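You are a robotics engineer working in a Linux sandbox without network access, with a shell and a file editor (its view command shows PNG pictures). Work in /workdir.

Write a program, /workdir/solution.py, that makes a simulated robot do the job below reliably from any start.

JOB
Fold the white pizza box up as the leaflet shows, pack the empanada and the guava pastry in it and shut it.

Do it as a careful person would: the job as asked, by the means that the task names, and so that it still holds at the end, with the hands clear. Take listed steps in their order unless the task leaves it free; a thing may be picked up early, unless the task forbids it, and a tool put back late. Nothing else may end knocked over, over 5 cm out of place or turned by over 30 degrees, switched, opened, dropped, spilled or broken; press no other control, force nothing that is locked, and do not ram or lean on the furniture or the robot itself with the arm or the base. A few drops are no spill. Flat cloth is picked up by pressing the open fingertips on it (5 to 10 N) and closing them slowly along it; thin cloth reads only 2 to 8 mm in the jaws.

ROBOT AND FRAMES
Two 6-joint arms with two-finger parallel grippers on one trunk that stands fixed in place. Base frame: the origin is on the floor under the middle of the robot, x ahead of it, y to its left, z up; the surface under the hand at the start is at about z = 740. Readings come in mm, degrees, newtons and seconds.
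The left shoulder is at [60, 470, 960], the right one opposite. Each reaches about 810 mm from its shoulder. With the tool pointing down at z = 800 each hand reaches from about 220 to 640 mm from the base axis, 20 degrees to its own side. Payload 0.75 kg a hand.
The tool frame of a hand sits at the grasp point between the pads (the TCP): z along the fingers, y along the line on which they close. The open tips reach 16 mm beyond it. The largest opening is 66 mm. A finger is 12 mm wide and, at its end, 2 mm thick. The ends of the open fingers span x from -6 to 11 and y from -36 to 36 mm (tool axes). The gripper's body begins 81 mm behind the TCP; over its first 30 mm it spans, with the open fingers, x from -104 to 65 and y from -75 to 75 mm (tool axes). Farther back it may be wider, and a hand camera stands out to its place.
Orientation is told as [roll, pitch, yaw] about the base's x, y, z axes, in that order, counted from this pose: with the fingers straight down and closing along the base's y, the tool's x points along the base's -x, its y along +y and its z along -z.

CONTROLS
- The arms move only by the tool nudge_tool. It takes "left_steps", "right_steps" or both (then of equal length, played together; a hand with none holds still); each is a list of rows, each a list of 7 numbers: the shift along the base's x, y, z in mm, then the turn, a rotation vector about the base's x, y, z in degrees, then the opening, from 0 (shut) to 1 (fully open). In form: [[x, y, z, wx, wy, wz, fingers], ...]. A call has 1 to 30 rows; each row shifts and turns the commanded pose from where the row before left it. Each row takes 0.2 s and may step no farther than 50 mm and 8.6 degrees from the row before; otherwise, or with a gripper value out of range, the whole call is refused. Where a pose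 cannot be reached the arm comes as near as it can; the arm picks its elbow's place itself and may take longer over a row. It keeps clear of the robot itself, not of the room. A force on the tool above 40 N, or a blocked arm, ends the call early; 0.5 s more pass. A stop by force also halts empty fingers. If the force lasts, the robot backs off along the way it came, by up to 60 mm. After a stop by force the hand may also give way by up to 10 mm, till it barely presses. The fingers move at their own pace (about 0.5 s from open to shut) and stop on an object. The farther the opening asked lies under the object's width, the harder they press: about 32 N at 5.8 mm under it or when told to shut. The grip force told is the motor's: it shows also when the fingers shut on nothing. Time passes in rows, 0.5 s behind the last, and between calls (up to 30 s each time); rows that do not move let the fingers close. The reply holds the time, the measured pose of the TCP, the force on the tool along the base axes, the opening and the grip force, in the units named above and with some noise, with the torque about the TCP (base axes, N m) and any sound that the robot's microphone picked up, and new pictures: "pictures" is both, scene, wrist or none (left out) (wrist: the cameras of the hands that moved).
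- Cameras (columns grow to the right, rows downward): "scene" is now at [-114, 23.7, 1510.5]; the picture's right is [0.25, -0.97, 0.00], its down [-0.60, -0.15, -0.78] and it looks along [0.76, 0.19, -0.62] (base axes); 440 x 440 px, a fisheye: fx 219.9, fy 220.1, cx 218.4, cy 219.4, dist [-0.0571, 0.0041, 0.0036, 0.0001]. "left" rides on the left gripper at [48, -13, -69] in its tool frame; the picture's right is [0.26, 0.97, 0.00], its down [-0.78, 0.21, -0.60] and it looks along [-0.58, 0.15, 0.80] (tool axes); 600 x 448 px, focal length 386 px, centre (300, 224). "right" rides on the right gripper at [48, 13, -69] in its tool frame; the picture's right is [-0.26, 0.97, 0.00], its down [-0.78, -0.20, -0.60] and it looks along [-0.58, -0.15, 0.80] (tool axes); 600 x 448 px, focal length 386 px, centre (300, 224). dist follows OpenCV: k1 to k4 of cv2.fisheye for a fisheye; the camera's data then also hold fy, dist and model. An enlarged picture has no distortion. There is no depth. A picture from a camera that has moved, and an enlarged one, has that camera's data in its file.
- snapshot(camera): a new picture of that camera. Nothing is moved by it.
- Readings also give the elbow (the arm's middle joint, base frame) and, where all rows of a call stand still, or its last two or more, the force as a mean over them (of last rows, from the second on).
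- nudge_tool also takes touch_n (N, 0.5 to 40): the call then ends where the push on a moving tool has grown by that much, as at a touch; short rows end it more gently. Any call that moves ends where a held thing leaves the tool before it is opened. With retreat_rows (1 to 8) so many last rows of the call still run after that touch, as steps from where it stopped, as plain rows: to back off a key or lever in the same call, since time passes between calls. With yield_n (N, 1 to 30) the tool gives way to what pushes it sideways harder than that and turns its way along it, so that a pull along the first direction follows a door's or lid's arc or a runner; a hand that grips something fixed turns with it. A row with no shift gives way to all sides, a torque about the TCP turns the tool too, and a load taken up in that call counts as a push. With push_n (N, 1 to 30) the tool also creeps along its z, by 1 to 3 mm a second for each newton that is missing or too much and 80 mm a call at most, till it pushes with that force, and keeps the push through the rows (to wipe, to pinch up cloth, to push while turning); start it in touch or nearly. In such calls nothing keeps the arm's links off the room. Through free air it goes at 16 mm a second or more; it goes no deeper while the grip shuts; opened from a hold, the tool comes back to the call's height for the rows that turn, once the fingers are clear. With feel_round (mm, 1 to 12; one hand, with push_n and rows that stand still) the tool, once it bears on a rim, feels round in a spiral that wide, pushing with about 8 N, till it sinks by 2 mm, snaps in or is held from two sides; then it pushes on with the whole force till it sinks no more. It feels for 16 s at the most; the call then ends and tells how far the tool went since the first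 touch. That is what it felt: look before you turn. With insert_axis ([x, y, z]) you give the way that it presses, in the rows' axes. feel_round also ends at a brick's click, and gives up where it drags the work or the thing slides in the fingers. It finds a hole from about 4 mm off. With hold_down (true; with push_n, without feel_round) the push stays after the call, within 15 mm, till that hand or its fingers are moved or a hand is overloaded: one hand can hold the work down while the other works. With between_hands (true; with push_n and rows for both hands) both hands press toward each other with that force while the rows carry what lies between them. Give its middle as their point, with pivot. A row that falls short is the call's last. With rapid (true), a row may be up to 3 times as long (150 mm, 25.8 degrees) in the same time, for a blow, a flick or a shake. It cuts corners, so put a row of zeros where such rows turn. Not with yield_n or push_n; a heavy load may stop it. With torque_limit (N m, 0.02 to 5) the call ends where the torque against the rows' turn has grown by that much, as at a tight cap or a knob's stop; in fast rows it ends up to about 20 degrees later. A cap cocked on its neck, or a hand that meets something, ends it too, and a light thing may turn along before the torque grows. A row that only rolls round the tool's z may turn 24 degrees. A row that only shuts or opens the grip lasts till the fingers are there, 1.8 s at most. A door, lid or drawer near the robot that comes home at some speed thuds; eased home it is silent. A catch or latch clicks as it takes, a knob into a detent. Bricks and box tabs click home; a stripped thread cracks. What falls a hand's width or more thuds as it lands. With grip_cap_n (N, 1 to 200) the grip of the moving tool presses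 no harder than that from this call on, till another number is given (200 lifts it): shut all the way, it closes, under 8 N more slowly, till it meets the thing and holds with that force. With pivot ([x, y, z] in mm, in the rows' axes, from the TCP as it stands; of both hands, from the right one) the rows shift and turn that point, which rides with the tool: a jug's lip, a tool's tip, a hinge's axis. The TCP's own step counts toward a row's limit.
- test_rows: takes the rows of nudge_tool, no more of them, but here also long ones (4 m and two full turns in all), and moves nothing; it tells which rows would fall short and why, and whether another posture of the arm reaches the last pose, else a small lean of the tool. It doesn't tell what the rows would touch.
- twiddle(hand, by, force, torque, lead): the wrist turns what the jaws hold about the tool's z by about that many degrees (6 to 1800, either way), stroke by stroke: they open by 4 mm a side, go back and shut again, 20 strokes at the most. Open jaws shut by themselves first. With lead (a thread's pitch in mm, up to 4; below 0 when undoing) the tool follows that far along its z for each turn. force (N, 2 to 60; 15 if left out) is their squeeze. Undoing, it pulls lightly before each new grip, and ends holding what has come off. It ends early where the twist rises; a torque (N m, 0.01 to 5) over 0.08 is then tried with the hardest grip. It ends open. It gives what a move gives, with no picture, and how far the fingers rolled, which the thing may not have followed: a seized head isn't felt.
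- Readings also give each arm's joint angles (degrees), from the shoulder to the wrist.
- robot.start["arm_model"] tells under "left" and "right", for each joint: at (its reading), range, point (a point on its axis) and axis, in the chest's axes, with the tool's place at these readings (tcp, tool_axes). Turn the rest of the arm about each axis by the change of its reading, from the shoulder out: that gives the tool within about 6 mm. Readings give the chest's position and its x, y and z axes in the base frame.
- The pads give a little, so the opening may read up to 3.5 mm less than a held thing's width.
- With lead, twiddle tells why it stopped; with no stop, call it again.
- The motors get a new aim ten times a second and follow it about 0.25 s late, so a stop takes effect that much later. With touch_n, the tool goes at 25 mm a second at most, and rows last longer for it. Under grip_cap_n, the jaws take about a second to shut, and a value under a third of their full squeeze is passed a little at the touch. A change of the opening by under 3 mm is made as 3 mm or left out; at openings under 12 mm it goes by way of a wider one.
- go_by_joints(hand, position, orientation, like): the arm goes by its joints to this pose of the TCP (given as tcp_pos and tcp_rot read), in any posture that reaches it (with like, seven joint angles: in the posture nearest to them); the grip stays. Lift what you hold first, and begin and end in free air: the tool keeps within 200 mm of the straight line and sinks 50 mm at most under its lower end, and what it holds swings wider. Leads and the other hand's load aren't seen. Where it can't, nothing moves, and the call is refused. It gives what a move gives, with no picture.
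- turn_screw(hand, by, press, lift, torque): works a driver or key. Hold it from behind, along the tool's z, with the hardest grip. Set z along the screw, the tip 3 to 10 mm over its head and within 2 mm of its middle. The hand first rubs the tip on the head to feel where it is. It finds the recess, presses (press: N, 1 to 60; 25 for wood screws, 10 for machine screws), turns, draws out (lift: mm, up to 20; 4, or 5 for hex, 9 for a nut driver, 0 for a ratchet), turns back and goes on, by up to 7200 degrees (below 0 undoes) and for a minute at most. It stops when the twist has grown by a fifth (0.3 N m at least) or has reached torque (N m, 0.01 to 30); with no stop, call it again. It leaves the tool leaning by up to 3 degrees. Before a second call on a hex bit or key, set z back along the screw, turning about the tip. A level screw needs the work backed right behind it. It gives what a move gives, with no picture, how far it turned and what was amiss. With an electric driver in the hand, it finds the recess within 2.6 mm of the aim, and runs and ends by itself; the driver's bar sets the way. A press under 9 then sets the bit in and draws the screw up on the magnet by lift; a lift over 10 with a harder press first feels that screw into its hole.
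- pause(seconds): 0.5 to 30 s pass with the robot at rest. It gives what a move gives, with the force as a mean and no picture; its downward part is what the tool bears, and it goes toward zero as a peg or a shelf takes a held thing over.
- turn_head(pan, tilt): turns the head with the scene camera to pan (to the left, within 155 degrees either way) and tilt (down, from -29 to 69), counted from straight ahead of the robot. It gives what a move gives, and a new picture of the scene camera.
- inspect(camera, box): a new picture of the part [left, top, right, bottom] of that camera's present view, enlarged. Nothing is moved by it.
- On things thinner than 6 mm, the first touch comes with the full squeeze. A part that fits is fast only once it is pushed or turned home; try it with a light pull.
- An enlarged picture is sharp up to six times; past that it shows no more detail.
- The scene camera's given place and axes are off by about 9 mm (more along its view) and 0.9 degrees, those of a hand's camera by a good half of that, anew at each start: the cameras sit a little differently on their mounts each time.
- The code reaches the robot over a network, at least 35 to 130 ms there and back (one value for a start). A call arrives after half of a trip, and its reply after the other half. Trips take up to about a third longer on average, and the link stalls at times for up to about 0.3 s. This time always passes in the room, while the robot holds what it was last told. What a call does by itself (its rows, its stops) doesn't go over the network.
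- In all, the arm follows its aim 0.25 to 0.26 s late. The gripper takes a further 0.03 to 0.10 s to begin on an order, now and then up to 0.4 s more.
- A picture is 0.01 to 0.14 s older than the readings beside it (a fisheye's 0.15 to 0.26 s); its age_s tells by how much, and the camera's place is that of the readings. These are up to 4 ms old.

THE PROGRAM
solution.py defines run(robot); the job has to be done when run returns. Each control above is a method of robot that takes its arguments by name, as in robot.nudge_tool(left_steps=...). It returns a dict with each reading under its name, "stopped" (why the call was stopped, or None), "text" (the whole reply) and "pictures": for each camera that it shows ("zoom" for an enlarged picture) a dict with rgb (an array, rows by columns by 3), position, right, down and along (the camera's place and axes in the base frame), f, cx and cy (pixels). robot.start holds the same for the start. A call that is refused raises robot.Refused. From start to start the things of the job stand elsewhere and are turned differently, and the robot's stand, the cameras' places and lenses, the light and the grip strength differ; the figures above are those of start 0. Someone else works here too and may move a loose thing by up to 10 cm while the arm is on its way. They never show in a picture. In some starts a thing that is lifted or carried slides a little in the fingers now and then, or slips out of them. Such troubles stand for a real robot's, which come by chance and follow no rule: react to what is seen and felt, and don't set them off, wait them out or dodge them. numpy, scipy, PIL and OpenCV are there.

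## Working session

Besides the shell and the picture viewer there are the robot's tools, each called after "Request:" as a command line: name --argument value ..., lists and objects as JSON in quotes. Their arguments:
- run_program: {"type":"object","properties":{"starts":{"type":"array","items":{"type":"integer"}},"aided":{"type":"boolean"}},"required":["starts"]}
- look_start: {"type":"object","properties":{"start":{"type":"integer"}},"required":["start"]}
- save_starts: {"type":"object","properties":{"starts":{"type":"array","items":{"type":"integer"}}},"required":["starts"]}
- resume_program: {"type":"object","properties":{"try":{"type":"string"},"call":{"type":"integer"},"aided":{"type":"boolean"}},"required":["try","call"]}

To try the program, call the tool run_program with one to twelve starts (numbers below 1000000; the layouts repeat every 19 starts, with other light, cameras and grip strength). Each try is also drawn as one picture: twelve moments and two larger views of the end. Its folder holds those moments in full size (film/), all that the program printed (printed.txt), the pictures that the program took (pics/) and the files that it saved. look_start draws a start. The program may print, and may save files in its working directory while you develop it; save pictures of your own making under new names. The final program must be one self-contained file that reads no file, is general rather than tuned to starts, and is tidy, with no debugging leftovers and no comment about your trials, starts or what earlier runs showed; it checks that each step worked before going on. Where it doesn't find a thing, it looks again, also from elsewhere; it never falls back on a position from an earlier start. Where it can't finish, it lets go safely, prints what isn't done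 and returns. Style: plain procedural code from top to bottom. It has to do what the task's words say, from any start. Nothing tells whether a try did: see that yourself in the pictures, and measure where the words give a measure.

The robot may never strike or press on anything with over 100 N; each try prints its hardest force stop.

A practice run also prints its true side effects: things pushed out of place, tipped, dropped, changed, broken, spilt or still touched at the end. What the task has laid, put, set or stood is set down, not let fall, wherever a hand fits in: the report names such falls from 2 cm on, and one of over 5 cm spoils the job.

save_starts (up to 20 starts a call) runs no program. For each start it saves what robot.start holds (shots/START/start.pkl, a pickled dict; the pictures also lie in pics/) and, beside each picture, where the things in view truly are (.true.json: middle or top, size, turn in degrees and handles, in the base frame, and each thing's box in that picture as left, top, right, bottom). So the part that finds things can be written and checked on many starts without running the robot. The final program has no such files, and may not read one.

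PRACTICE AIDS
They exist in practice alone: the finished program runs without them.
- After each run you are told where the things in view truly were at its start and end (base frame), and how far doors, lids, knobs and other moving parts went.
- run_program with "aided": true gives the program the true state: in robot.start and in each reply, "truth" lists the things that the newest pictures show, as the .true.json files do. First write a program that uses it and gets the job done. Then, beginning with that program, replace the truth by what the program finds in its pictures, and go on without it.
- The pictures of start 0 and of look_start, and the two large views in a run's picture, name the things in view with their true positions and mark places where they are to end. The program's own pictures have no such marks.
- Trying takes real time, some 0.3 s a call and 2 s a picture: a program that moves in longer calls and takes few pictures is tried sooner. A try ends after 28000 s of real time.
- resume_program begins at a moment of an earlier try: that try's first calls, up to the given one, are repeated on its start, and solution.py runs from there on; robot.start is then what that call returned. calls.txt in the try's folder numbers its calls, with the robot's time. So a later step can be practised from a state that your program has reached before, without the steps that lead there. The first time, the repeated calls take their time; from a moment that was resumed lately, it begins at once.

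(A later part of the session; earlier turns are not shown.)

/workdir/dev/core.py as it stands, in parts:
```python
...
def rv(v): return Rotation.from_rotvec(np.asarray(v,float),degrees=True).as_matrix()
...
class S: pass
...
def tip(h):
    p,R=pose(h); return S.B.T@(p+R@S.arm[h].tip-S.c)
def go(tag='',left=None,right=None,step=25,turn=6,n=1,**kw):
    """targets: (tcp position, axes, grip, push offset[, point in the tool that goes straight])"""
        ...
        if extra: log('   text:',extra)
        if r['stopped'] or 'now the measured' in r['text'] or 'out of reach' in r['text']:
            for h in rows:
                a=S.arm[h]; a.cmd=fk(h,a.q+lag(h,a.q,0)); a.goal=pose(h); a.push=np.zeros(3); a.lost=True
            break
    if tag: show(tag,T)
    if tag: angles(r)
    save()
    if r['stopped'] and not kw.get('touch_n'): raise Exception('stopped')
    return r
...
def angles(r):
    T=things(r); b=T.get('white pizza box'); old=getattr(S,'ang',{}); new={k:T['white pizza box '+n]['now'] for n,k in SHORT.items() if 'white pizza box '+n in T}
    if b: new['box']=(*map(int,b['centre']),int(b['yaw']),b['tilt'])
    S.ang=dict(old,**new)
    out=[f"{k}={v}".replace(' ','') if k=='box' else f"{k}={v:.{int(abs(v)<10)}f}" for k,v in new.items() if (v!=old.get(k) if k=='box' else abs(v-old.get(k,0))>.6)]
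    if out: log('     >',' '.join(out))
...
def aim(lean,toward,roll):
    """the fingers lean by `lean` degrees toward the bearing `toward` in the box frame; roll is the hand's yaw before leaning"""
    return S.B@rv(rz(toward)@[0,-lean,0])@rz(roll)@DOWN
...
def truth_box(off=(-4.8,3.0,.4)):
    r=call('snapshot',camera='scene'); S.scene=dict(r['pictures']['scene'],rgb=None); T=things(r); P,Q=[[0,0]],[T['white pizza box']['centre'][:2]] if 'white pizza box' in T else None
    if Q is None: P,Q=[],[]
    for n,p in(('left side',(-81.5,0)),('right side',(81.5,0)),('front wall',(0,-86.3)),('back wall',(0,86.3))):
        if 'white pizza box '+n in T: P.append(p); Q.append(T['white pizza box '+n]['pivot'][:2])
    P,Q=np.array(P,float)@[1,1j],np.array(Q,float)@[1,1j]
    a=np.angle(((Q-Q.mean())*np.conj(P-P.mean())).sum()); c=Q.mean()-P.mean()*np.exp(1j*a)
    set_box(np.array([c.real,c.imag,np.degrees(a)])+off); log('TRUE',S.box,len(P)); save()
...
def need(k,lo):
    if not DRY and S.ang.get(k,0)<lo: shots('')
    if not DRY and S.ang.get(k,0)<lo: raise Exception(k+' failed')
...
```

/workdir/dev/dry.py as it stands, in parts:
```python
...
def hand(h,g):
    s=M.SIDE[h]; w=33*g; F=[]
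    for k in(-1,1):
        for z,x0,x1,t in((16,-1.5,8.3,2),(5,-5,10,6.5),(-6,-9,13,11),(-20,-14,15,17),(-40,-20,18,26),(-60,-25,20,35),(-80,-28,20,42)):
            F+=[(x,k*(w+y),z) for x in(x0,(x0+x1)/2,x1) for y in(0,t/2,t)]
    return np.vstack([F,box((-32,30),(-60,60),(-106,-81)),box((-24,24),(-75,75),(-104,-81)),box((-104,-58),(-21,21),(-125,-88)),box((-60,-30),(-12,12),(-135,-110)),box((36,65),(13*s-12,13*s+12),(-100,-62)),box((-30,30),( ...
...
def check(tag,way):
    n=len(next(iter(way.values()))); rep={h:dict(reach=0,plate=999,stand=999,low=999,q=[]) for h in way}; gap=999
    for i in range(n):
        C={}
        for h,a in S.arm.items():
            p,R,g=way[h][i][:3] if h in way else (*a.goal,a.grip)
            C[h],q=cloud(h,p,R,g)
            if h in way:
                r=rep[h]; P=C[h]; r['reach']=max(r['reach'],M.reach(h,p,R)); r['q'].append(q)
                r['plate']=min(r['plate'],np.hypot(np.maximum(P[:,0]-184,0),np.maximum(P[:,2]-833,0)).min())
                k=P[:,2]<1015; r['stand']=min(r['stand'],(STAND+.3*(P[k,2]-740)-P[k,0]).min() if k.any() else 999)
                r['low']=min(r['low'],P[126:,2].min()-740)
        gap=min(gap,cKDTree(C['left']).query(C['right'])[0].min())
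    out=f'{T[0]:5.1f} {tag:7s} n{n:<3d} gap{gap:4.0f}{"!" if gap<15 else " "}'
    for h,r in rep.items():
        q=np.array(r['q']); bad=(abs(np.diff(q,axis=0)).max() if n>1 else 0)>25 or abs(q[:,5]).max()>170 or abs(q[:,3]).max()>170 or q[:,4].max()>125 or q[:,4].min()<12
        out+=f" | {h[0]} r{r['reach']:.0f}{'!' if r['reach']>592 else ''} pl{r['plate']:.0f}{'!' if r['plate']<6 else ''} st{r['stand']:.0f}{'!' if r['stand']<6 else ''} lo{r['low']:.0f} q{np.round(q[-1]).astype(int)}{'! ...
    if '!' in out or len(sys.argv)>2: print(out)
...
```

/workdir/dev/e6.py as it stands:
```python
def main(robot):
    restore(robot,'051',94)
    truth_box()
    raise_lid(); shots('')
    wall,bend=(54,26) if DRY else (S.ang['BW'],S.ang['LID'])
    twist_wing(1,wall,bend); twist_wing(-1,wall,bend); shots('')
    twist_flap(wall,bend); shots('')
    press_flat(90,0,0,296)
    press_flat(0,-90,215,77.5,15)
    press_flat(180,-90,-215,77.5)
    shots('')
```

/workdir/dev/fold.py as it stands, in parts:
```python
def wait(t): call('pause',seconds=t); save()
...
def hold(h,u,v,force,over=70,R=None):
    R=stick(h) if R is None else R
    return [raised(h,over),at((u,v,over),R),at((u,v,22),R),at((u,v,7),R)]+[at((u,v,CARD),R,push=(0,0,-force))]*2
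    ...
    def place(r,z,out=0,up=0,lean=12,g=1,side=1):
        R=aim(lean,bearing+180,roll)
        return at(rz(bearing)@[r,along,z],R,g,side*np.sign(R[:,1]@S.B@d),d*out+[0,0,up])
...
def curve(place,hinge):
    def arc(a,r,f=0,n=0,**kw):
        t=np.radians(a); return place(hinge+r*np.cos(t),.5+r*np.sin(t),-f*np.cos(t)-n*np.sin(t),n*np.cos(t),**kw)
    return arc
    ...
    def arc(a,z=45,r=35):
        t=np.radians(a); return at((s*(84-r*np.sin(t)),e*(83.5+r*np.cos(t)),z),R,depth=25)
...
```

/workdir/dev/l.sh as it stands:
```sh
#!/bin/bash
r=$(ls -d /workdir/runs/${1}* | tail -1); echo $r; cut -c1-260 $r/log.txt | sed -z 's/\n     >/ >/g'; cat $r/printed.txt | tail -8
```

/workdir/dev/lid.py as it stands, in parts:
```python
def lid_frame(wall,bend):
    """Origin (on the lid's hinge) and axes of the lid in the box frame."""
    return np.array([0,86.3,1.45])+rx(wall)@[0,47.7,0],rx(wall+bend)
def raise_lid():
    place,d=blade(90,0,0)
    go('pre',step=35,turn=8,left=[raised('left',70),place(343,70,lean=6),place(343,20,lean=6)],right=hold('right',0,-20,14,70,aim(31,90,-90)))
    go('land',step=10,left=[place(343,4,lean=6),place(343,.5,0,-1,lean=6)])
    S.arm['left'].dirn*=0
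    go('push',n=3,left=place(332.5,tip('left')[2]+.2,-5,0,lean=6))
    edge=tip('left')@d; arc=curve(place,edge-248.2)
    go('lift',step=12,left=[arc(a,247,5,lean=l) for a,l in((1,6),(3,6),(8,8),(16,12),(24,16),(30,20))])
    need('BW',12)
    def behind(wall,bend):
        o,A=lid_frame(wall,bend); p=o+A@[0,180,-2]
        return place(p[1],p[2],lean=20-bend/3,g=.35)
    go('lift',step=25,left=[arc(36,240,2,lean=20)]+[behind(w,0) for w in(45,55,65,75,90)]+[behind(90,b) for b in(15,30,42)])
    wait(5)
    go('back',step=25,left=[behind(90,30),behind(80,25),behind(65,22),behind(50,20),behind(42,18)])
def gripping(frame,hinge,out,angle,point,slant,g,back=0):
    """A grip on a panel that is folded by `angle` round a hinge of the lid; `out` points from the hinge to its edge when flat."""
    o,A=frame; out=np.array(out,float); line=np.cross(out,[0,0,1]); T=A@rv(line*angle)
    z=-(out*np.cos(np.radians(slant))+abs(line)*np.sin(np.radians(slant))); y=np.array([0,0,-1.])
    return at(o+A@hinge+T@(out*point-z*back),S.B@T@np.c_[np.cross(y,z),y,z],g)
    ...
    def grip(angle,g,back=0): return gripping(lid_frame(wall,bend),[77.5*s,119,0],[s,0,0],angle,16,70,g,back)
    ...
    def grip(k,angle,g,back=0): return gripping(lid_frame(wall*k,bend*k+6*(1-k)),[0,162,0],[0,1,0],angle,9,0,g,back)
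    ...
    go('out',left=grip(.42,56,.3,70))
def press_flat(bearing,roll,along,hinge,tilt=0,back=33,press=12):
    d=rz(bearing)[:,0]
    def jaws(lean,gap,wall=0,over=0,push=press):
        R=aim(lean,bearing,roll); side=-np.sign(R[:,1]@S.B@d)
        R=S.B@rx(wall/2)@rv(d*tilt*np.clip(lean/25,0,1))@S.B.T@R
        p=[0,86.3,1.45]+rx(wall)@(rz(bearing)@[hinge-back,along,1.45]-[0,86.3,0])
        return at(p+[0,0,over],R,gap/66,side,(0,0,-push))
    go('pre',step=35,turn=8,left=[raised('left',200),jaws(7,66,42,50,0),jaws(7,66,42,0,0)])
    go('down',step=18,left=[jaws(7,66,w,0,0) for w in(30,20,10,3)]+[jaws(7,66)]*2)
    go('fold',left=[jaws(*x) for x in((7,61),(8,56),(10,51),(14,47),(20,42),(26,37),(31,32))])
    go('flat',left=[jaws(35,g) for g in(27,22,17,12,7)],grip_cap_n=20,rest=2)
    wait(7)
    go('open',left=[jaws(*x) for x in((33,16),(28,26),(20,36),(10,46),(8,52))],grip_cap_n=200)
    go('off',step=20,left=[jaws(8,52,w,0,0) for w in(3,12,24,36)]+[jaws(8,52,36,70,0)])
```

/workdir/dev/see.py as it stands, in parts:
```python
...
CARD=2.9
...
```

Request:
resume_program --try "051_start9" --call 94 --aided true

```text
start 9: the program ran to its end; ended at 213 s after 6 calls; force stops 0; side effects: takeout is still touched; takeout inner is still touched; picture: runs/055_start9/film.png
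truly, at the start (base frame, mm): white pizza box middle [366.0, 150.0, 741.0], turned -13.0 degrees; empanada middle [306.0, -184.0, 755.0], turned -84.0 degrees; white pizza box inside top [367.0, 152.0, 743.0], turned -13.0 degrees; guava pastry middle [406.0, -183.0, 755.0], turned -94.0 degrees; small baking sheet middle [356.0, -184.0, 744.0], turned -90.0 degrees; white pizza box inner wall middle [330.0, -11.0, 741.0], turned to 0.0 degrees (shut 90.0, open 0.0); white pizza box wall top middle [336.0, 16.0, 741.0], turned to -0.0 degrees (shut 90.0, open 0.0); white pizza box front wall middle [342.0, 42.0, 741.0], turned to -0.0 degrees (shut 90.0, open 0.0); white pizza box right front ear middle [444.0, 17.0, 741.0], turned to -0.0 degrees (shut 90.0, open 0.0); white pizza box left side middle [263.0, 174.0, 741.0], turned to 0.0 degrees (shut 90.0, open 0.0); white pizza box left front ear middle [239.0, 64.0, 741.0], turned to -0.0 degrees (shut 90.0, open 0.0); white pizza box back wall middle [391.0, 258.0, 741.0], turned to -0.0 degrees (shut 90.0, open 0.0); white pizza box right side middle [469.0, 127.0, 741.0], turned to 0.0 degrees (shut 90.0, open 0.0); white pizza box left back ear middle [288.0, 281.0, 741.0], turned to 0.0 degrees (shut 90.0, open 0.0); white pizza box right back ear middle [494.0, 235.0, 741.0], turned to 0.0 degrees (shut 90.0, open 0.0); white pizza box lid middle [414.0, 361.0, 741.0], turned to 0.0 degrees (shut 90.0, open 0.0)
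truly, at the end (base frame, mm): white pizza box middle [335.0, 108.0, 741.0], turned 1.0 degrees; empanada middle [306.0, -184.0, 755.0], turned -84.0 degrees; white pizza box inside top [335.0, 110.0, 743.0], turned 1.0 degrees; guava pastry middle [406.0, -183.0, 755.0], turned -94.0 degrees; white pizza box inner wall middle [336.0, 28.0, 766.0], turned to 86.7 degrees (shut 90.0, open 0.0); white pizza box front wall middle [336.0, 21.0, 766.0], turned to 89.4 degrees (shut 90.0, open 0.0); white pizza box wall top middle [336.0, 24.0, 789.0], turned to 92.4 degrees (shut 90.0, open 0.0); white pizza box left front ear middle [283.0, 24.0, 766.0], turned to 89.6 degrees (shut 90.0, open 0.0); white pizza box right side middle [416.0, 109.0, 766.0], turned to 89.4 degrees (shut 90.0, open 0.0); white pizza box left side middle [253.0, 107.0, 766.0], turned to 89.6 degrees (shut 90.0, open 0.0); white pizza box right back ear middle [389.0, 201.0, 766.0], turned to 70.5 degrees (shut 90.0, open 0.0); white pizza box left back ear middle [277.0, 198.0, 766.0], turned to 72.7 degrees (shut 90.0, open 0.0); white pizza box back wall middle [333.0, 219.0, 742.0], turned to 0.3 degrees (shut 90.0, open 0.0); white pizza box lid flap middle [330.0, 425.0, 742.0], turned to 0.9 degrees (shut 90.0, open 0.0); white pizza box lid middle [331.0, 324.0, 742.0], turned to -0.3 degrees (shut 90.0, open 0.0); white pizza box right lid wing middle [427.0, 329.0, 742.0], turned to 0.3 degrees (shut 90.0, open 0.0)
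truly, parts that move: white pizza box inner wall turns from 90 (shut) to 0 (open) degrees: 0 at the start, 0 to 99.6 on the way, 86.7 at the end; white pizza box wall top turns from 90 (shut) to 0 (open) degrees: -0 at the start, -0 to 92.7 on the way, 92.4 at the end; white pizza box front wall turns from 90 (shut) to 0 (open) degrees: -0 at the start, -0 to 89.5 on the way, 89.4 at the end; white pizza box right front ear turns from 90 (shut) to 0 (open) degrees: -0 at the start, -0 to -0 on the way, -0 at the end; white pizza box left side turns from 90 (shut) to 0 (open) degrees: 0 at the start, 0 to 89.6 on the way, 89.6 at the end; white pizza box left front ear turns from 90 (shut) to 0 (open) degrees: -0 at the start, -0 to 89.6 on the way, 89.6 at the end; white pizza box back wall turns from 90 (shut) to 0 (open) degrees: -0 at the start, -1.5 to 0.4 on the way, 0.3 at the end; white pizza box right side turns from 90 (shut) to 0 (open) degrees: 0 at the start, 0 to 89.4 on the way, 89.4 at the end
```

```bash
cd /workdir; dev/l.sh
```

```text
/workdir/runs/055_start9
TRUE [331.8 113.4   1.4] 5
96 pre l at 1.2,343.5,20.7 err 1.2,0.5,0.7 F 3,1,2 w66/0 r269 
96 pre r at -0.9,-17.3,7.5 err -0.9,2.7,4.6 F -0,2,23 w0/26 r528  > BW=-1.4 WT=90 IW=89 box=(335,112,743,1,1)
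97 land l at 0.1,343.0,0.6 err 0.1,-0.0,0.1 F 2,2,15 w66/0 r267  > WT=92 IW=88 box=(335,112,744,1,1)
98 push l at 0.1,333.2,1.5 err 0.1,0.7,0.7 F -5,6,2 w66/0 r268  > BW=0.0 WT=93 IW=87 box=(335,108,741,1,0)
99 lift l at -0.3,296.0,124.1 err -0.3,-2.9,0.1 F -0,-1,-8 w66/0 r291  > FLAP=0.9
CRASH Exception('BW failed') [('run', 177), ('main', 495), ('raise_lid', 448), ('need', 175)]
```

```bash
cd /workdir/dev; cat > model.py <<'E'
def mirrored(half): return half+[(-u,v) for u,v in half[::-1]]
PANELS={'base':(None,None,None,mirrored([(81.5,86.3),(81.5,-86.3)])),
 'FW':('base',(0,-86.3),(0,-1),mirrored([(82,-86.3),(82,-134.5)])),
 'WT':('FW',(0,-134.5),(0,-1),mirrored([(78.5,-134.5),(78.5,-141)])),
 'IW':('WT',(0,-141),(0,-1),mirrored([(78.5,-141),(75.5,-186)])),
 'BW':('base',(0,86.3),(0,1),mirrored([(81,86.3),(81,134)])),
 'LID':('BW',(0,134),(0,1),mirrored([(77.5,134),(77.5,296)])),
 'FLAP':('LID',(0,296),(0,1),mirrored([(72.5,296),(61,334.5)]))}
for k,s in(('L',-1),('R',1)):
    PANELS[k+'S']=('base',(81.5*s,0),(s,0),[(s*u,v) for u,v in((81.5,83.5),(129,83.5),(129,-83.5),(81.5,-83.5))])
    PANELS[k+'BE']=(k+'S',(0,83.5),(0,1),[(s*u,v) for u,v in((84.5,83.5),(84.5,138),(117,138),(127.3,118),(127.3,83.5))])
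    PANELS[k+'FE']=(k+'S',(0,-83.5),(0,-1),[(s*u,v) for u,v in((84.5,-83.5),(84.5,-142),(116.5,-142),(127,-123),(127.3,-83.5))])
    PANELS[k+'W']=('LID',(77.5*s,0),(s,0),[(s*u,v) for u,v in((77.5,140),(85,141.5),(91,146),(101,156.5),(110,170),(116.5,183),(116.5,273),(77.5,288))])
def panel_pose(name,angles):
    """Turn and shift that take a panel from the flat blank to where the folds put it, in the box frame."""
    parent,hinge,out,_=PANELS[name]
    if parent is None: return np.eye(3),np.zeros(3)
    A,t=panel_pose(parent,angles); o=np.array([*hinge,CARD/2]); R=rv(np.cross([*out,0],[0,0,1])*angles.get(name,0))
    return A@R,A@(o-R@o)+t
E
python3 - <<'E'
s=open('dry.py').read()
s=s.replace("T=[0]\n","""T=[0]
def card():
    from matplotlib.path import Path
def inside(poly,Q):
    import cv2
    return np.array([cv2.pointPolygonTest(np.array(poly,np.float32),(float(x),float(y)),False)>=0 for x,y in Q])
FLAT={}
for k,(_,_,_,poly) in M.PANELS.items():
    p=np.array(poly); Q=np.stack(np.meshgrid(*[np.linspace(a,b,int((b-a)/3)+2) for a,b in zip(p.min(0),p.max(0))]),-1).reshape(-1,2)
    FLAT[k]=np.c_[Q[inside(poly,Q)],np.full(inside(poly,Q).sum(),1.45)]
def dense(h,g):
    Z=np.arange(-10,-81,-3.); F=[]
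    x0,x1,t=(np.interp(-Z,[-16,-5,6,20,40,60,80],v) for v in([-1.5,-5,-9,-14,-20,-25,-28],[8.3,10,13,15,18,20,20],[2,6.5,11,17,26,35,42]))
    for k in(-1,1):
        for i,z in enumerate(Z): F+=[(x,k*(33*g+y),z) for x in np.linspace(x0[i],x1[i],6) for y in(0,t[i]/2,t[i])]
    return np.vstack([F,hand(h,g)[126:]])
def near_card(h,p,R,g):
    A=getattr(S,'folds',None)
    if A is None: return 999,''
    P=((dense(h,g)@R.T+p)-S.c)@S.B; tree=cKDTree(P); best=(999,'')
    for k in getattr(S,'watch',FLAT):
        Rk,t=M.panel_pose(k,A); best=min(best,(tree.query(FLAT[k]@Rk.T+t,distance_upper_bound=40)[0].min()-1.5,k))
    return best
""").replace("def card():\n    from matplotlib.path import Path\n","")
s=s.replace("low=999,q=[])","low=999,q=[],card=(999,''))").replace("r['low']=min(","r['card']=min(r['card'],near_card(h,p,R,g)); r['low']=min(")
s=s.replace(" lo{r['low']:.0f} q"," lo{r['low']:.0f} {r['card'][1]}{r['card'][0]:.0f}{'!' if r['card'][0]<3 else ''} q")
open('dry.py','w').write(s)
s=open('lid.py').read()
s=s.replace("hold('right',0,-20,14,70,aim(31,90,-90))","hold('right',0,-14,16,70,aim(24,90,-90))").replace("for b in(15,30,42)","for b in(15,30,38)")
open('lid.py','w').write(s)
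s=open('e6.py').read()
s=s.replace("    truth_box()\n","    truth_box(); S.folds=dict(LS=90,RS=90,FW=90,WT=90,IW=90,LBE=72,RBE=72); S.watch=list(S.folds)\n",1)
open('e6.py','w').write(s)
E
./mk.sh core.py see.py cal.py model.py fold.py lid.py e6.py; python3 dry.py 515 v | head -5;  python3 dry.py 515
```

```text
  0.0 pre     n19  gap  18  | l r352 pl81 st119 lo97 999 q[  4  12 138  12  29  -6] | r r582 pl73 st119 lo54 IW12 q[ 60  57  59  17  44 139]
  4.4 land    n3   gap 235  | l r270 pl81 st113 lo82 999 q[  4  17 138  14  25  -8]
  5.6 push    n3   gap 225  | l r271 pl81 st113 lo82 999 q[  6  17 138  14  25  -5]
  6.8 lift    n13  gap 224  | l r294 pl81 st114 lo86 999 q[  2  -5 133  25  53 -12]
 10.0 lift    n18  gap  21  | l r490 pl143 st152 lo210 999 q[53 20 83  5 70 52]
time 98.60000000000001
```

Request:
resume_program --try "051_start9" --call 94 --aided true

```text
start 9: the program ran to its end; ended at 213 s after 6 calls; force stops 0; side effects: takeout is still touched; picture: runs/056_start9/film.png
truly, at the start (base frame, mm): white pizza box middle [366.0, 150.0, 741.0], turned -13.0 degrees; empanada middle [306.0, -184.0, 755.0], turned -84.0 degrees; white pizza box inside top [367.0, 152.0, 743.0], turned -13.0 degrees; guava pastry middle [406.0, -183.0, 755.0], turned -94.0 degrees; small baking sheet middle [356.0, -184.0, 744.0], turned -90.0 degrees; white pizza box inner wall middle [330.0, -11.0, 741.0], turned to 0.0 degrees (shut 90.0, open 0.0); white pizza box wall top middle [336.0, 16.0, 741.0], turned to -0.0 degrees (shut 90.0, open 0.0); white pizza box front wall middle [342.0, 42.0, 741.0], turned to -0.0 degrees (shut 90.0, open 0.0); white pizza box right front ear middle [444.0, 17.0, 741.0], turned to -0.0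 degrees (shut 90.0, open 0.0); white pizza box left side middle [263.0, 174.0, 741.0], turned to 0.0 degrees (shut 90.0, open 0.0); white pizza box left front ear middle [239.0, 64.0, 741.0], turned to -0.0 degrees (shut 90.0, open 0.0); white pizza box back wall middle [391.0, 258.0, 741.0], turned to -0.0 degrees (shut 90.0, open 0.0); white pizza box right side middle [469.0, 127.0, 741.0], turned to 0.0 degrees (shut 90.0, open 0.0); white pizza box left back ear middle [288.0, 281.0, 741.0], turned to 0.0 degrees (shut 90.0, open 0.0); white pizza box right back ear middle [494.0, 235.0, 741.0], turned to 0.0 degrees (shut 90.0, open 0.0); white pizza box lid middle [414.0, 361.0, 741.0], turned to 0.0 degrees (shut 90.0, open 0.0)
truly, at the end (base frame, mm): white pizza box middle [335.0, 113.0, 741.0], turned 1.0 degrees; empanada middle [306.0, -184.0, 755.0], turned -84.0 degrees; white pizza box inside top [335.0, 115.0, 743.0], turned 1.0 degrees; guava pastry middle [406.0, -183.0, 755.0], turned -94.0 degrees; white pizza box inner wall middle [337.0, 34.0, 767.0], turned to 99.5 degrees (shut 90.0, open 0.0); white pizza box front wall middle [337.0, 27.0, 766.0], turned to 89.5 degrees (shut 90.0, open 0.0); white pizza box wall top middle [337.0, 30.0, 790.0], turned to 79.5 degrees (shut 90.0, open 0.0); white pizza box left front ear middle [284.0, 29.0, 766.0], turned to 89.6 degrees (shut 90.0, open 0.0); white pizza box right side middle [417.0, 115.0, 766.0], turned to 89.0 degrees (shut 90.0, open 0.0); white pizza box left side middle [254.0, 112.0, 766.0], turned to 89.4 degrees (shut 90.0, open 0.0); white pizza box left back ear middle [278.0, 204.0, 766.0], turned to 72.9 degrees (shut 90.0, open 0.0); white pizza box right back ear middle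 [390.0, 207.0, 766.0], turned to 70.6 degrees (shut 90.0, open 0.0); white pizza box back wall middle [334.0, 224.0, 741.0], turned to 0.0 degrees (shut 90.0, open 0.0); white pizza box lid flap middle [330.0, 430.0, 751.0], turned to 0.9 degrees (shut 90.0, open 0.0); white pizza box lid middle [332.0, 330.0, 745.0], turned to 2.7 degrees (shut 90.0, open 0.0); white pizza box right lid wing middle [427.0, 334.0, 746.0], turned to 0.2 degrees (shut 90.0, open 0.0)
truly, parts that move: white pizza box inner wall turns from 90 (shut) to 0 (open) degrees: 0 at the start, 0 to 99.6 on the way, 99.5 at the end; white pizza box wall top turns from 90 (shut) to 0 (open) degrees: -0 at the start, -0 to 79.5 on the way, 79.5 at the end; white pizza box front wall turns from 90 (shut) to 0 (open) degrees: -0 at the start, -0 to 89.5 on the way, 89.5 at the end; white pizza box right front ear turns from 90 (shut) to 0 (open) degrees: -0 at the start, -0 to -0 on the way, -0 at the end; white pizza box left side turns from 90 (shut) to 0 (open) degrees: 0 at the start, 0 to 89.6 on the way, 89.4 at the end; white pizza box left front ear turns from 90 (shut) to 0 (open) degrees: -0 at the start, -0 to 89.6 on the way, 89.6 at the end; white pizza box back wall turns from 90 (shut) to 0 (open) degrees: -0 at the start, -0 to 0.4 on the way, 0 at the end; white pizza box right side turns from 90 (shut) to 0 (open) degrees: 0 at the start, 0 to 89.2 on the way, 89 at the end
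```

```bash
cd /workdir; dev/l.sh
```

```text
/workdir/runs/056_start9
TRUE [331.8 113.4   1.4] 5
96 pre l at 0.7,343.7,20.6 err 0.7,0.7,0.6 F 2,1,2 w66/0 r268 
96 pre r at -2.0,-15.2,2.7 err -2.0,-1.2,-0.2 F -4,-7,27 w0/26 r551  > box=(335,113,741,1,0)
97 land l at 0.3,343.0,0.5 err 0.3,-0.0,0.0 F 2,2,13 w66/0 r267 
98 push l at -0.5,338.0,1.1 err -0.5,5.5,0.3 F -5,15,3 w66/0 r268 
99 lift l at -0.2,300.9,125.0 err -0.2,-2.8,1.0 F 0,-2,-7 w66/0 r290  > LID=2.7
CRASH Exception('BW failed') [('run', 177), ('main', 514), ('raise_lid', 467), ('need', 175)]
```

```bash
cd /workdir/dev; python3 - <<'E'
s=open('lid.py').read()
a=s.index("    edge=tip('left')@d; arc"); b=s.index("    wait(5)")
s=s[:a]+"""    arc=curve(place,tip('left')@d-200.5)
    go('lift',step=14,left=[arc(a,r,5,lean=l) for a,r,l in((1,200,6),(4,200,6),(10,199.5,8),(18,199,12),(27,198,16),(36,196,20))])
    need('LID',8)
    def behind(wall,bend):
        o,A=lid_frame(wall,bend); p=o+A@[0,182,-2]
        return place(p[1],p[2],lean=np.interp(wall,[30,90],[20,6]),g=np.interp(wall,[30,90],[1,.35]))
    go('lift',step=25,left=[behind(*x) for x in((6,38),(18,35),(30,32),(45,30),(60,30),(75,30),(90,32),(90,40))])
"""+s[b:]
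s=s.replace("[behind(90,30),behind(80,25),behind(65,22),behind(50,20),behind(42,18)]","[behind(*x) for x in((82,30),(70,26),(58,22),(46,20),(38,18))]")
open('lid.py','w').write(s)
E
./mk.sh core.py see.py cal.py model.py fold.py lid.py e6.py; python3 dry.py 515
```

```text
  9.8 lift    n19  gap  14! | l r497 pl141 st149 lo200 999 q[53 22 81  4 72 53]
time 98.60000000000001
```

Request:
resume_program --try "051_start9" --call 94 --aided true

```text
start 9: the program ran to its end; ended at 328 s after 52 calls; force stops 1, the hardest at 41 N; side effects: takeout is still touched; takeout lid is still touched; picture: runs/057_start9/film.png
truly, at the start (base frame, mm): white pizza box middle [366.0, 150.0, 741.0], turned -13.0 degrees; empanada middle [306.0, -184.0, 755.0], turned -84.0 degrees; white pizza box inside top [367.0, 152.0, 743.0], turned -13.0 degrees; guava pastry middle [406.0, -183.0, 755.0], turned -94.0 degrees; small baking sheet middle [356.0, -184.0, 744.0], turned -90.0 degrees; white pizza box inner wall middle [330.0, -11.0, 741.0], turned to 0.0 degrees (shut 90.0, open 0.0); white pizza box wall top middle [336.0, 16.0, 741.0], turned to -0.0 degrees (shut 90.0, open 0.0); white pizza box front wall middle [342.0, 42.0, 741.0], turned to -0.0 degrees (shut 90.0, open 0.0); white pizza box right front ear middle [444.0, 17.0, 741.0], turned to -0.0 degrees (shut 90.0, open 0.0); white pizza box left side middle [263.0, 174.0, 741.0], turned to 0.0 degrees (shut 90.0, open 0.0); white pizza box left front ear middle [239.0, 64.0, 741.0], turned to -0.0 degrees (shut 90.0, open 0.0); white pizza box back wall middle [391.0, 258.0, 741.0], turned to -0.0 degrees (shut 90.0, open 0.0); white pizza box right side middle [469.0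, 127.0, 741.0], turned to 0.0 degrees (shut 90.0, open 0.0); white pizza box left back ear middle [288.0, 281.0, 741.0], turned to 0.0 degrees (shut 90.0, open 0.0); white pizza box right back ear middle [494.0, 235.0, 741.0], turned to 0.0 degrees (shut 90.0, open 0.0); white pizza box lid middle [414.0, 361.0, 741.0], turned to 0.0 degrees (shut 90.0, open 0.0)
truly, at the end (base frame, mm): white pizza box middle [337.0, 114.0, 741.0], turned 1.0 degrees; empanada middle [306.0, -184.0, 755.0], turned -84.0 degrees; white pizza box inside top [337.0, 116.0, 743.0], turned 1.0 degrees; guava pastry middle [406.0, -183.0, 755.0], turned -94.0 degrees; white pizza box left lid wing middle [239.0, 332.0, 742.0], turned to 0.6 degrees (shut 90.0, open 0.0); white pizza box inner wall middle [338.0, 34.0, 767.0], turned to 99.4 degrees (shut 90.0, open 0.0); white pizza box front wall middle [338.0, 27.0, 766.0], turned to 89.5 degrees (shut 90.0, open 0.0); white pizza box wall top middle [338.0, 30.0, 790.0], turned to 79.6 degrees (shut 90.0, open 0.0); white pizza box lid middle [334.0, 330.0, 742.0], turned to 0.3 degrees (shut 90.0, open 0.0); white pizza box left front ear middle [286.0, 30.0, 766.0], turned to 89.6 degrees (shut 90.0, open 0.0); white pizza box right side middle [419.0, 115.0, 766.0], turned to 88.7 degrees (shut 90.0, open 0.0); white pizza box left side middle [255.0, 113.0, 766.0], turned to 89.0 degrees (shut 90.0, open 0.0); white pizza box lid flap middle [333.0, 410.0, 762.0], turned to 95.1 degrees (shut 90.0, open 0.0); white pizza box left back ear middle [280.0, 204.0, 766.0], turned to 72.9 degrees (shut 90.0, open 0.0); white pizza box back wall middle [336.0, 225.0, 741.0], turned to 0.0 degrees (shut 90.0, open 0.0); white pizza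 box right back ear middle [393.0, 207.0, 766.0], turned to 70.6 degrees (shut 90.0, open 0.0)
truly, parts that move: white pizza box inner wall turns from 90 (shut) to 0 (open) degrees: 0 at the start, 0 to 99.6 on the way, 99.4 at the end; white pizza box wall top turns from 90 (shut) to 0 (open) degrees: -0 at the start, -0 to 79.6 on the way, 79.6 at the end; white pizza box front wall turns from 90 (shut) to 0 (open) degrees: -0 at the start, -0 to 89.5 on the way, 89.5 at the end; white pizza box right front ear turns from 90 (shut) to 0 (open) degrees: -0 at the start, -0 to -0 on the way, -0 at the end; white pizza box left side turns from 90 (shut) to 0 (open) degrees: 0 at the start, 0 to 89.6 on the way, 89 at the end; white pizza box left front ear turns from 90 (shut) to 0 (open) degrees: -0 at the start, -0 to 89.6 on the way, 89.6 at the end; white pizza box back wall turns from 90 (shut) to 0 (open) degrees: -0 at the start, -0.1 to 10.1 on the way, 0 at the end; white pizza box right side turns from 90 (shut) to 0 (open) degrees: 0 at the start, 0 to 89.2 on the way, 88.7 at the end
```

```bash
cd /workdir; dev/l.sh
```

```text
/workdir/runs/057_start9
TRUE [331.8 113.4   1.4] 5
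96 pre l at 0.7,343.7,20.6 err 0.7,0.7,0.6 F 2,1,2 w66/0 r268 
96 pre r at -2.0,-15.2,2.7 err -2.0,-1.2,-0.2 F -4,-7,27 w0/26 r551  > box=(335,113,741,1,0)
97 land l at 0.3,343.0,0.5 err 0.3,-0.0,0.0 F 2,2,13 w66/0 r267 
98 push l at -0.5,338.0,1.1 err -0.5,5.5,0.3 F -5,15,3 w66/0 r268 
99 lift l at -0.2,294.6,116.4 err -0.2,-1.4,0.6 F 0,1,-7 w66/0 r288  > BW=10 LID=26 FLAP=3.0
100 lift l at -0.2,-28.2,187.4 err -0.2,1.0,-2.5 F -6,10,-1 w23/0 r500  > BW=0.0 LID=17 FLAP=1.2 box=(336,114,741,1,0)
102 back l at 0.6,227.0,182.6 err 0.6,-0.3,2.0 F 9,-3,1 w60/0 r334 
104 pre l at 125.5,337.5,62.8 err -2.2,0.3,-2.4 F -11,-5,4 w66/0 r505 
105 in l at 100.4,256.7,46.8 err 6.9,9.2,9.8 F 10,8,2 w66/0 r457 
106 grip l at 99.8,255.9,46.7 err 6.3,8.3,9.7 F -3,7,16 w2/33 r457  > LID=20 RW=2.0
107 twist l at 79.5,253.2,55.7 err 4.8,10.4,3.6 F 5,13,2 w2/33 r330  > LID=16 RW=99 box=(337,113,741,0,0)
108 back l at 93.9,253.9,50.8 err 7.2,10.2,1.3 F 1,8,7 w2/33 r402  > LID=15 RW=57
109 open l at 85.2,244.7,48.2 err -1.5,1.1,-1.3 F 2,0,1 w16/0 r400  > LID=17 RW=50
110 out l at 103.6,324.8,101.1 err -2.7,-0.1,-3.3 F -1,-1,-6 w16/0 r434  > LID=18
   text: ["left hand out of reach, approached as far as the arm can: row 13 (row 13: the arm would meet the robot's body; short by 33.0 mm and 7.0 degrees)"]
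111 pre l at -80.2,334.5,108.5 err 0.0,0.0,0.0 F 3,2,3 w66/0 r228 
   text: ["left hand out of reach, approached as far as the arm can: row 1 (row 1: the arm would meet the robot's body; short by 28.0 mm and 4.0 degrees)"]
112 in l at -80.5,334.4,108.2 err 0.0,0.0,0.0 F 4,2,3 w66/0 r227 
   text: ["left hand out of reach, approached as far as the arm can: row 1 (row 1: the arm would meet the robot's body; short by 27.0 mm and 4.0 degrees)"]
113 grip l at -80.6,334.5,107.8 err 0.0,0.0,0.0 F 2,3,1 w0/26 r228 
   text: ["left hand out of reach, approached as far as the arm can: row 1 (row 1: the arm would meet the robot's body; short by 26.0 mm and 8.0 degrees)"]
114 twist l at -80.7,334.3,107.8 err 0.0,0.0,0.0 F 2,4,1 w0/26 r227 
   text: ["left hand out of reach, approached as far as the arm can: row 1 (row 1: the arm would meet the robot's body; short by 10.0 mm and 8.0 degrees)"]
115 back l at -80.8,334.2,107.8 err 0.0,0.0,0.0 F 2,2,1 w0/26 r227 
   text: ["left hand out of reach, approached as far as the arm can: row 1 (row 1: the arm would meet the robot's body; short by 11.0 mm and 6.0 degrees)"]
116 open l at -81.0,334.0,107.8 err 0.0,0.0,0.0 F 3,3,1 w16/0 r227 
   text: ["left hand out of reach, approached as far as the arm can: row 1 (row 1: the arm would meet the robot's body; short by 2.0 mm and 6.0 degrees)"]
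117 out l at -81.2,333.8,107.6 err 0.0,0.0,0.0 F 2,3,2 w16/0 r227 
119 pre l at -2.5,351.6,69.8 err -2.5,-2.8,-0.7 F -5,-3,5 w66/0 r339 
120 in l at -1.5,296.5,51.7 err -1.5,-0.6,-0.9 F 3,3,2 w66/0 r318 
121 grip l at -1.4,295.0,51.2 err -1.4,-2.2,-1.3 F 2,-2,0 w2/33 r318  > LID=17 FLAP=-0.5
122 twist l at -1.0,294.4,24.9 err -1.0,3.5,-1.4 F -7,9,4 w2/33 r316  > LID=6.4 FLAP=112
123 back l at -0.3,298.6,38.1 err -0.3,1.9,-2.0 F -1,5,4 w2/33 r266  > LID=11 FLAP=56
124 open l at -1.2,295.4,39.1 err -1.2,-1.3,-1.0 F 0,-0,-4 w20/0 r267  > LID=13
125 out l at -1.7,323.5,103.5 err -1.7,-0.7,-0.9 F -0,1,-7 w20/0 r280 
127 pre l at -0.7,216.0,120.5 err -0.7,-0.6,-0.2 F 2,-2,4 w66/0 r360 
128 down l at -3.1,262.4,3.0 err -3.1,-0.6,0.1 F -1,-1,32 w65/0 r281  > LID=-0.0
129 fold l at -2.6,265.4,2.8 err -2.6,2.4,-0.1 F -8,7,20 w31/0 r331  > FLAP=118
130 flat l at -2.5,272.1,4.0 err -2.5,9.1,1.1 F -8,13,26 w10/17 r346  > FLAP=160
132 open l at -2.3,267.7,3.3 err -2.3,4.7,0.4 F 4,4,10 w51/0 r283  > FLAP=95
133 off l at -2.0,226.5,175.0 err -2.0,-1.9,-1.5 F -0,1,-6 w52/0 r372  > LID=4.4
134 pre l at 42.9,180.6,86.6 err -1.6,-0.4,-2.1 F 2,-2,4 w66/0 r423 
135 down l at 41.9,215.0,3.0 err -2.6,0.0,0.1 F 0,0,24 w66/0 r355  > LID=0.0 RW=50
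136 fold l at 45.9,215.6,3.4 err 1.4,0.6,0.5 F 4,-0,17 w31/0 r294  > RW=113 box=(338,113,741,0,0)
137 flat l at 50.3,215.0,5.0 err 5.8,0.0,2.1 F 13,-3,12 w11/17 r279  > RW=153 box=(337,114,741,1,0)
139 open l at 44.0,213.4,3.5 err -0.5,-1.6,0.6 F -9,4,19 w52/0 r347  > RW=91
140 off l at 42.1,189.4,147.4 err -2.4,-0.2,-0.8 F 0,1,-5 w52/0 r419  > LID=4.5
141 pre l at -46.1,180.6,87.8 err -1.6,-0.4,-0.9 F 3,-1,4 w66/0 r346 
142 down l at -46.5,214.3,2.9 err -2.0,-0.7,-0.0 F 1,-1,36 w64/0 r261  > LID=0.1
143 fold l at -48.7,213.0,3.0 err -4.2,-2.0,0.1 F -8,2,20 w30/0 r351  > box=(336,114,741,1,0)
144 flat l at -53.2,213.3,4.0 err -8.7,-1.7,1.1 F -15,1,24 w9/0 r373 
   text: ['stopped in row 6 (left hand): the force on the tool passed its limit at 41 N (the readings are from after the stop); the commanded pose is now the measured one']
146 open l at -47.5,214.4,3.2 err 0.0,0.0,0.0 F -7,3,2 w46/0 r319 STOP > box=(337,114,741,1,0)
CRASH Exception('stopped') [('run', 177), ('main', 520), ('press_flat', 509), ('go', 126)]
```

```bash
cd /workdir/dev; python3 - <<'E'
s=open('lid.py').read()
a=s.index("    go('lift',step=14,left=[arc(a,r,5"); b=s.index("def gripping")
s=s[:a]+"""    def grip(wall,bend,g=0,back=0): return gripping(lid_frame(wall,bend),[0,162,0],[0,1,0],0,10,0,g,back)
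    go('lift',step=14,left=[arc(a,r,f,lean=l) for a,r,f,l in((1,200,5,6),(4,200,5,6),(10,199.5,5,8),(18,199,5,12),(27,197,4,17),(35,192,2,26))]+[grip(3,50,1,8),grip(3,50,1)])
    go('grip',left=[grip(3,50)]*3,grip_cap_n=200)
    need('LID',20)
    go('raise',turn=8,left=[grip(*x) for x in((0,62),(0,76),(15,69),(35,56),(55,43),(75,31),(90,23))])
    wait(5)
    go('back',left=[grip(72,26),grip(54,30)])
    go('open',left=[grip(54,30,1)]*3)
    go('out',left=grip(54,30,1,60))
"""+s[b:]
s=s.replace("back=33,press=12","back=35,press=6")
s=s.replace("    go('fold',left=[jaws(*x)","    S.arm['left'].dirn*=0\n    go('fold',left=[jaws(*x)")
open('lid.py','w').write(s)
s=open('core.py').read()
s=s.replace("    if r['stopped'] and not","    if 'out of reach' in r['text'] or r['stopped'] and not")
open('core.py','w').write(s)
E
./mk.sh core.py see.py cal.py model.py fold.py lid.py e6.py; python3 dry.py 515 v | head -9 | tail -6
```

```text
  6.8 lift    n15  gap 209  | l r288 pl81 st114 lo85 999 q[ -3  -1 135  45  58 -31]
 10.4 grip    n3   gap 229  | l r285 pl138 st145 lo174 999 q[ -3  -1 135  45  58 -31]
 11.6 raise   n14  gap  43  | l r534 pl146 st148 lo189 999 q[ 57  30  68 -12 101  57]
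 15.0 back    n6   gap  59  | l r509 pl183 st237 lo277 999 q[ 36  -2 110   5  68  35]
 16.8 open    n3   gap 130  | l r394 pl181 st242 lo289 999 q[ 36  -2 110   5  68  35]
 18.0 out     n3   gap 145  | l r426 pl194 st248 lo309 999 q[ 35  -5 102   5  79  35]
```

Request:
resume_program --try "051_start9" --call 94 --aided true

```text
start 9: the program ran to its end; ended at 215 s after 7 calls; force stops 0; side effects: takeout is still touched; picture: runs/058_start9/film.png
truly, at the start (base frame, mm): white pizza box middle [366.0, 150.0, 741.0], turned -13.0 degrees; empanada middle [306.0, -184.0, 755.0], turned -84.0 degrees; white pizza box inside top [367.0, 152.0, 743.0], turned -13.0 degrees; guava pastry middle [406.0, -183.0, 755.0], turned -94.0 degrees; small baking sheet middle [356.0, -184.0, 744.0], turned -90.0 degrees; white pizza box inner wall middle [330.0, -11.0, 741.0], turned to 0.0 degrees (shut 90.0, open 0.0); white pizza box wall top middle [336.0, 16.0, 741.0], turned to -0.0 degrees (shut 90.0, open 0.0); white pizza box front wall middle [342.0, 42.0, 741.0], turned to -0.0 degrees (shut 90.0, open 0.0); white pizza box right front ear middle [444.0, 17.0, 741.0], turned to -0.0 degrees (shut 90.0, open 0.0); white pizza box left side middle [263.0, 174.0, 741.0], turned to 0.0 degrees (shut 90.0, open 0.0); white pizza box left front ear middle [239.0, 64.0, 741.0], turned to -0.0 degrees (shut 90.0, open 0.0); white pizza box back wall middle [391.0, 258.0, 741.0], turned to -0.0 degrees (shut 90.0, open 0.0); white pizza box right side middle [469.0, 127.0, 741.0], turned to 0.0 degrees (shut 90.0, open 0.0); white pizza box left back ear middle [288.0, 281.0, 741.0], turned to 0.0 degrees (shut 90.0, open 0.0); white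 pizza box right back ear middle [494.0, 235.0, 741.0], turned to 0.0 degrees (shut 90.0, open 0.0); white pizza box lid middle [414.0, 361.0, 741.0], turned to 0.0 degrees (shut 90.0, open 0.0)
truly, at the end (base frame, mm): white pizza box middle [336.0, 113.0, 741.0], turned 1.0 degrees; empanada middle [306.0, -184.0, 755.0], turned -84.0 degrees; white pizza box inside top [336.0, 115.0, 743.0], turned 1.0 degrees; guava pastry middle [406.0, -183.0, 755.0], turned -94.0 degrees; white pizza box inner wall middle [337.0, 33.0, 767.0], turned to 99.5 degrees (shut 90.0, open 0.0); white pizza box front wall middle [337.0, 26.0, 766.0], turned to 89.5 degrees (shut 90.0, open 0.0); white pizza box wall top middle [337.0, 30.0, 790.0], turned to 79.5 degrees (shut 90.0, open 0.0); white pizza box left front ear middle [285.0, 29.0, 766.0], turned to 89.6 degrees (shut 90.0, open 0.0); white pizza box right side middle [418.0, 114.0, 766.0], turned to 89.1 degrees (shut 90.0, open 0.0); white pizza box left side middle [254.0, 112.0, 766.0], turned to 89.6 degrees (shut 90.0, open 0.0); white pizza box right back ear middle [391.0, 206.0, 766.0], turned to 70.6 degrees (shut 90.0, open 0.0); white pizza box left back ear middle [278.0, 203.0, 766.0], turned to 72.8 degrees (shut 90.0, open 0.0); white pizza box lid flap middle [331.0, 423.0, 774.0], turned to 40.0 degrees (shut 90.0, open 0.0); white pizza box back wall middle [334.0, 224.0, 741.0], turned to 0.0 degrees (shut 90.0, open 0.0); white pizza box lid middle [332.0, 329.0, 751.0], turned to 6.4 degrees (shut 90.0, open 0.0); white pizza box right lid wing middle [428.0, 334.0, 751.0], turned to 0.2 degrees (shut 90.0, open 0.0)
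truly, parts that move: white pizza box inner wall turns from 90 (shut) to 0 (open) degrees: 0 at the start, 0 to 99.6 on the way, 99.5 at the end; white pizza box wall top turns from 90 (shut) to 0 (open) degrees: -0 at the start, -0 to 79.5 on the way, 79.5 at the end; white pizza box front wall turns from 90 (shut) to 0 (open) degrees: -0 at the start, -0 to 89.5 on the way, 89.5 at the end; white pizza box right front ear turns from 90 (shut) to 0 (open) degrees: -0 at the start, -0 to -0 on the way, -0 at the end; white pizza box left side turns from 90 (shut) to 0 (open) degrees: 0 at the start, 0 to 89.6 on the way, 89.6 at the end; white pizza box left front ear turns from 90 (shut) to 0 (open) degrees: -0 at the start, -0 to 89.6 on the way, 89.6 at the end; white pizza box back wall turns from 90 (shut) to 0 (open) degrees: -0 at the start, -0 to 1.5 on the way, 0 at the end; white pizza box right side turns from 90 (shut) to 0 (open) degrees: 0 at the start, 0 to 89.2 on the way, 89.1 at the end
```

```bash
cd /workdir; dev/l.sh | tail -n +7
```

```text
99 lift l at 0.9,240.1,141.1 err 0.9,2.6,-0.2 F 2,4,5 w66/0 r281  > BW=1.5 LID=29 FLAP=76
100 grip l at 0.2,237.9,141.6 err 0.2,0.5,0.3 F -1,0,0 w0/25 r282  > BW=0.0 LID=6.4 FLAP=40
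CRASH Exception('LID failed') [('run', 177), ('main', 516), ('raise_lid', 469), ('need', 175)]
```

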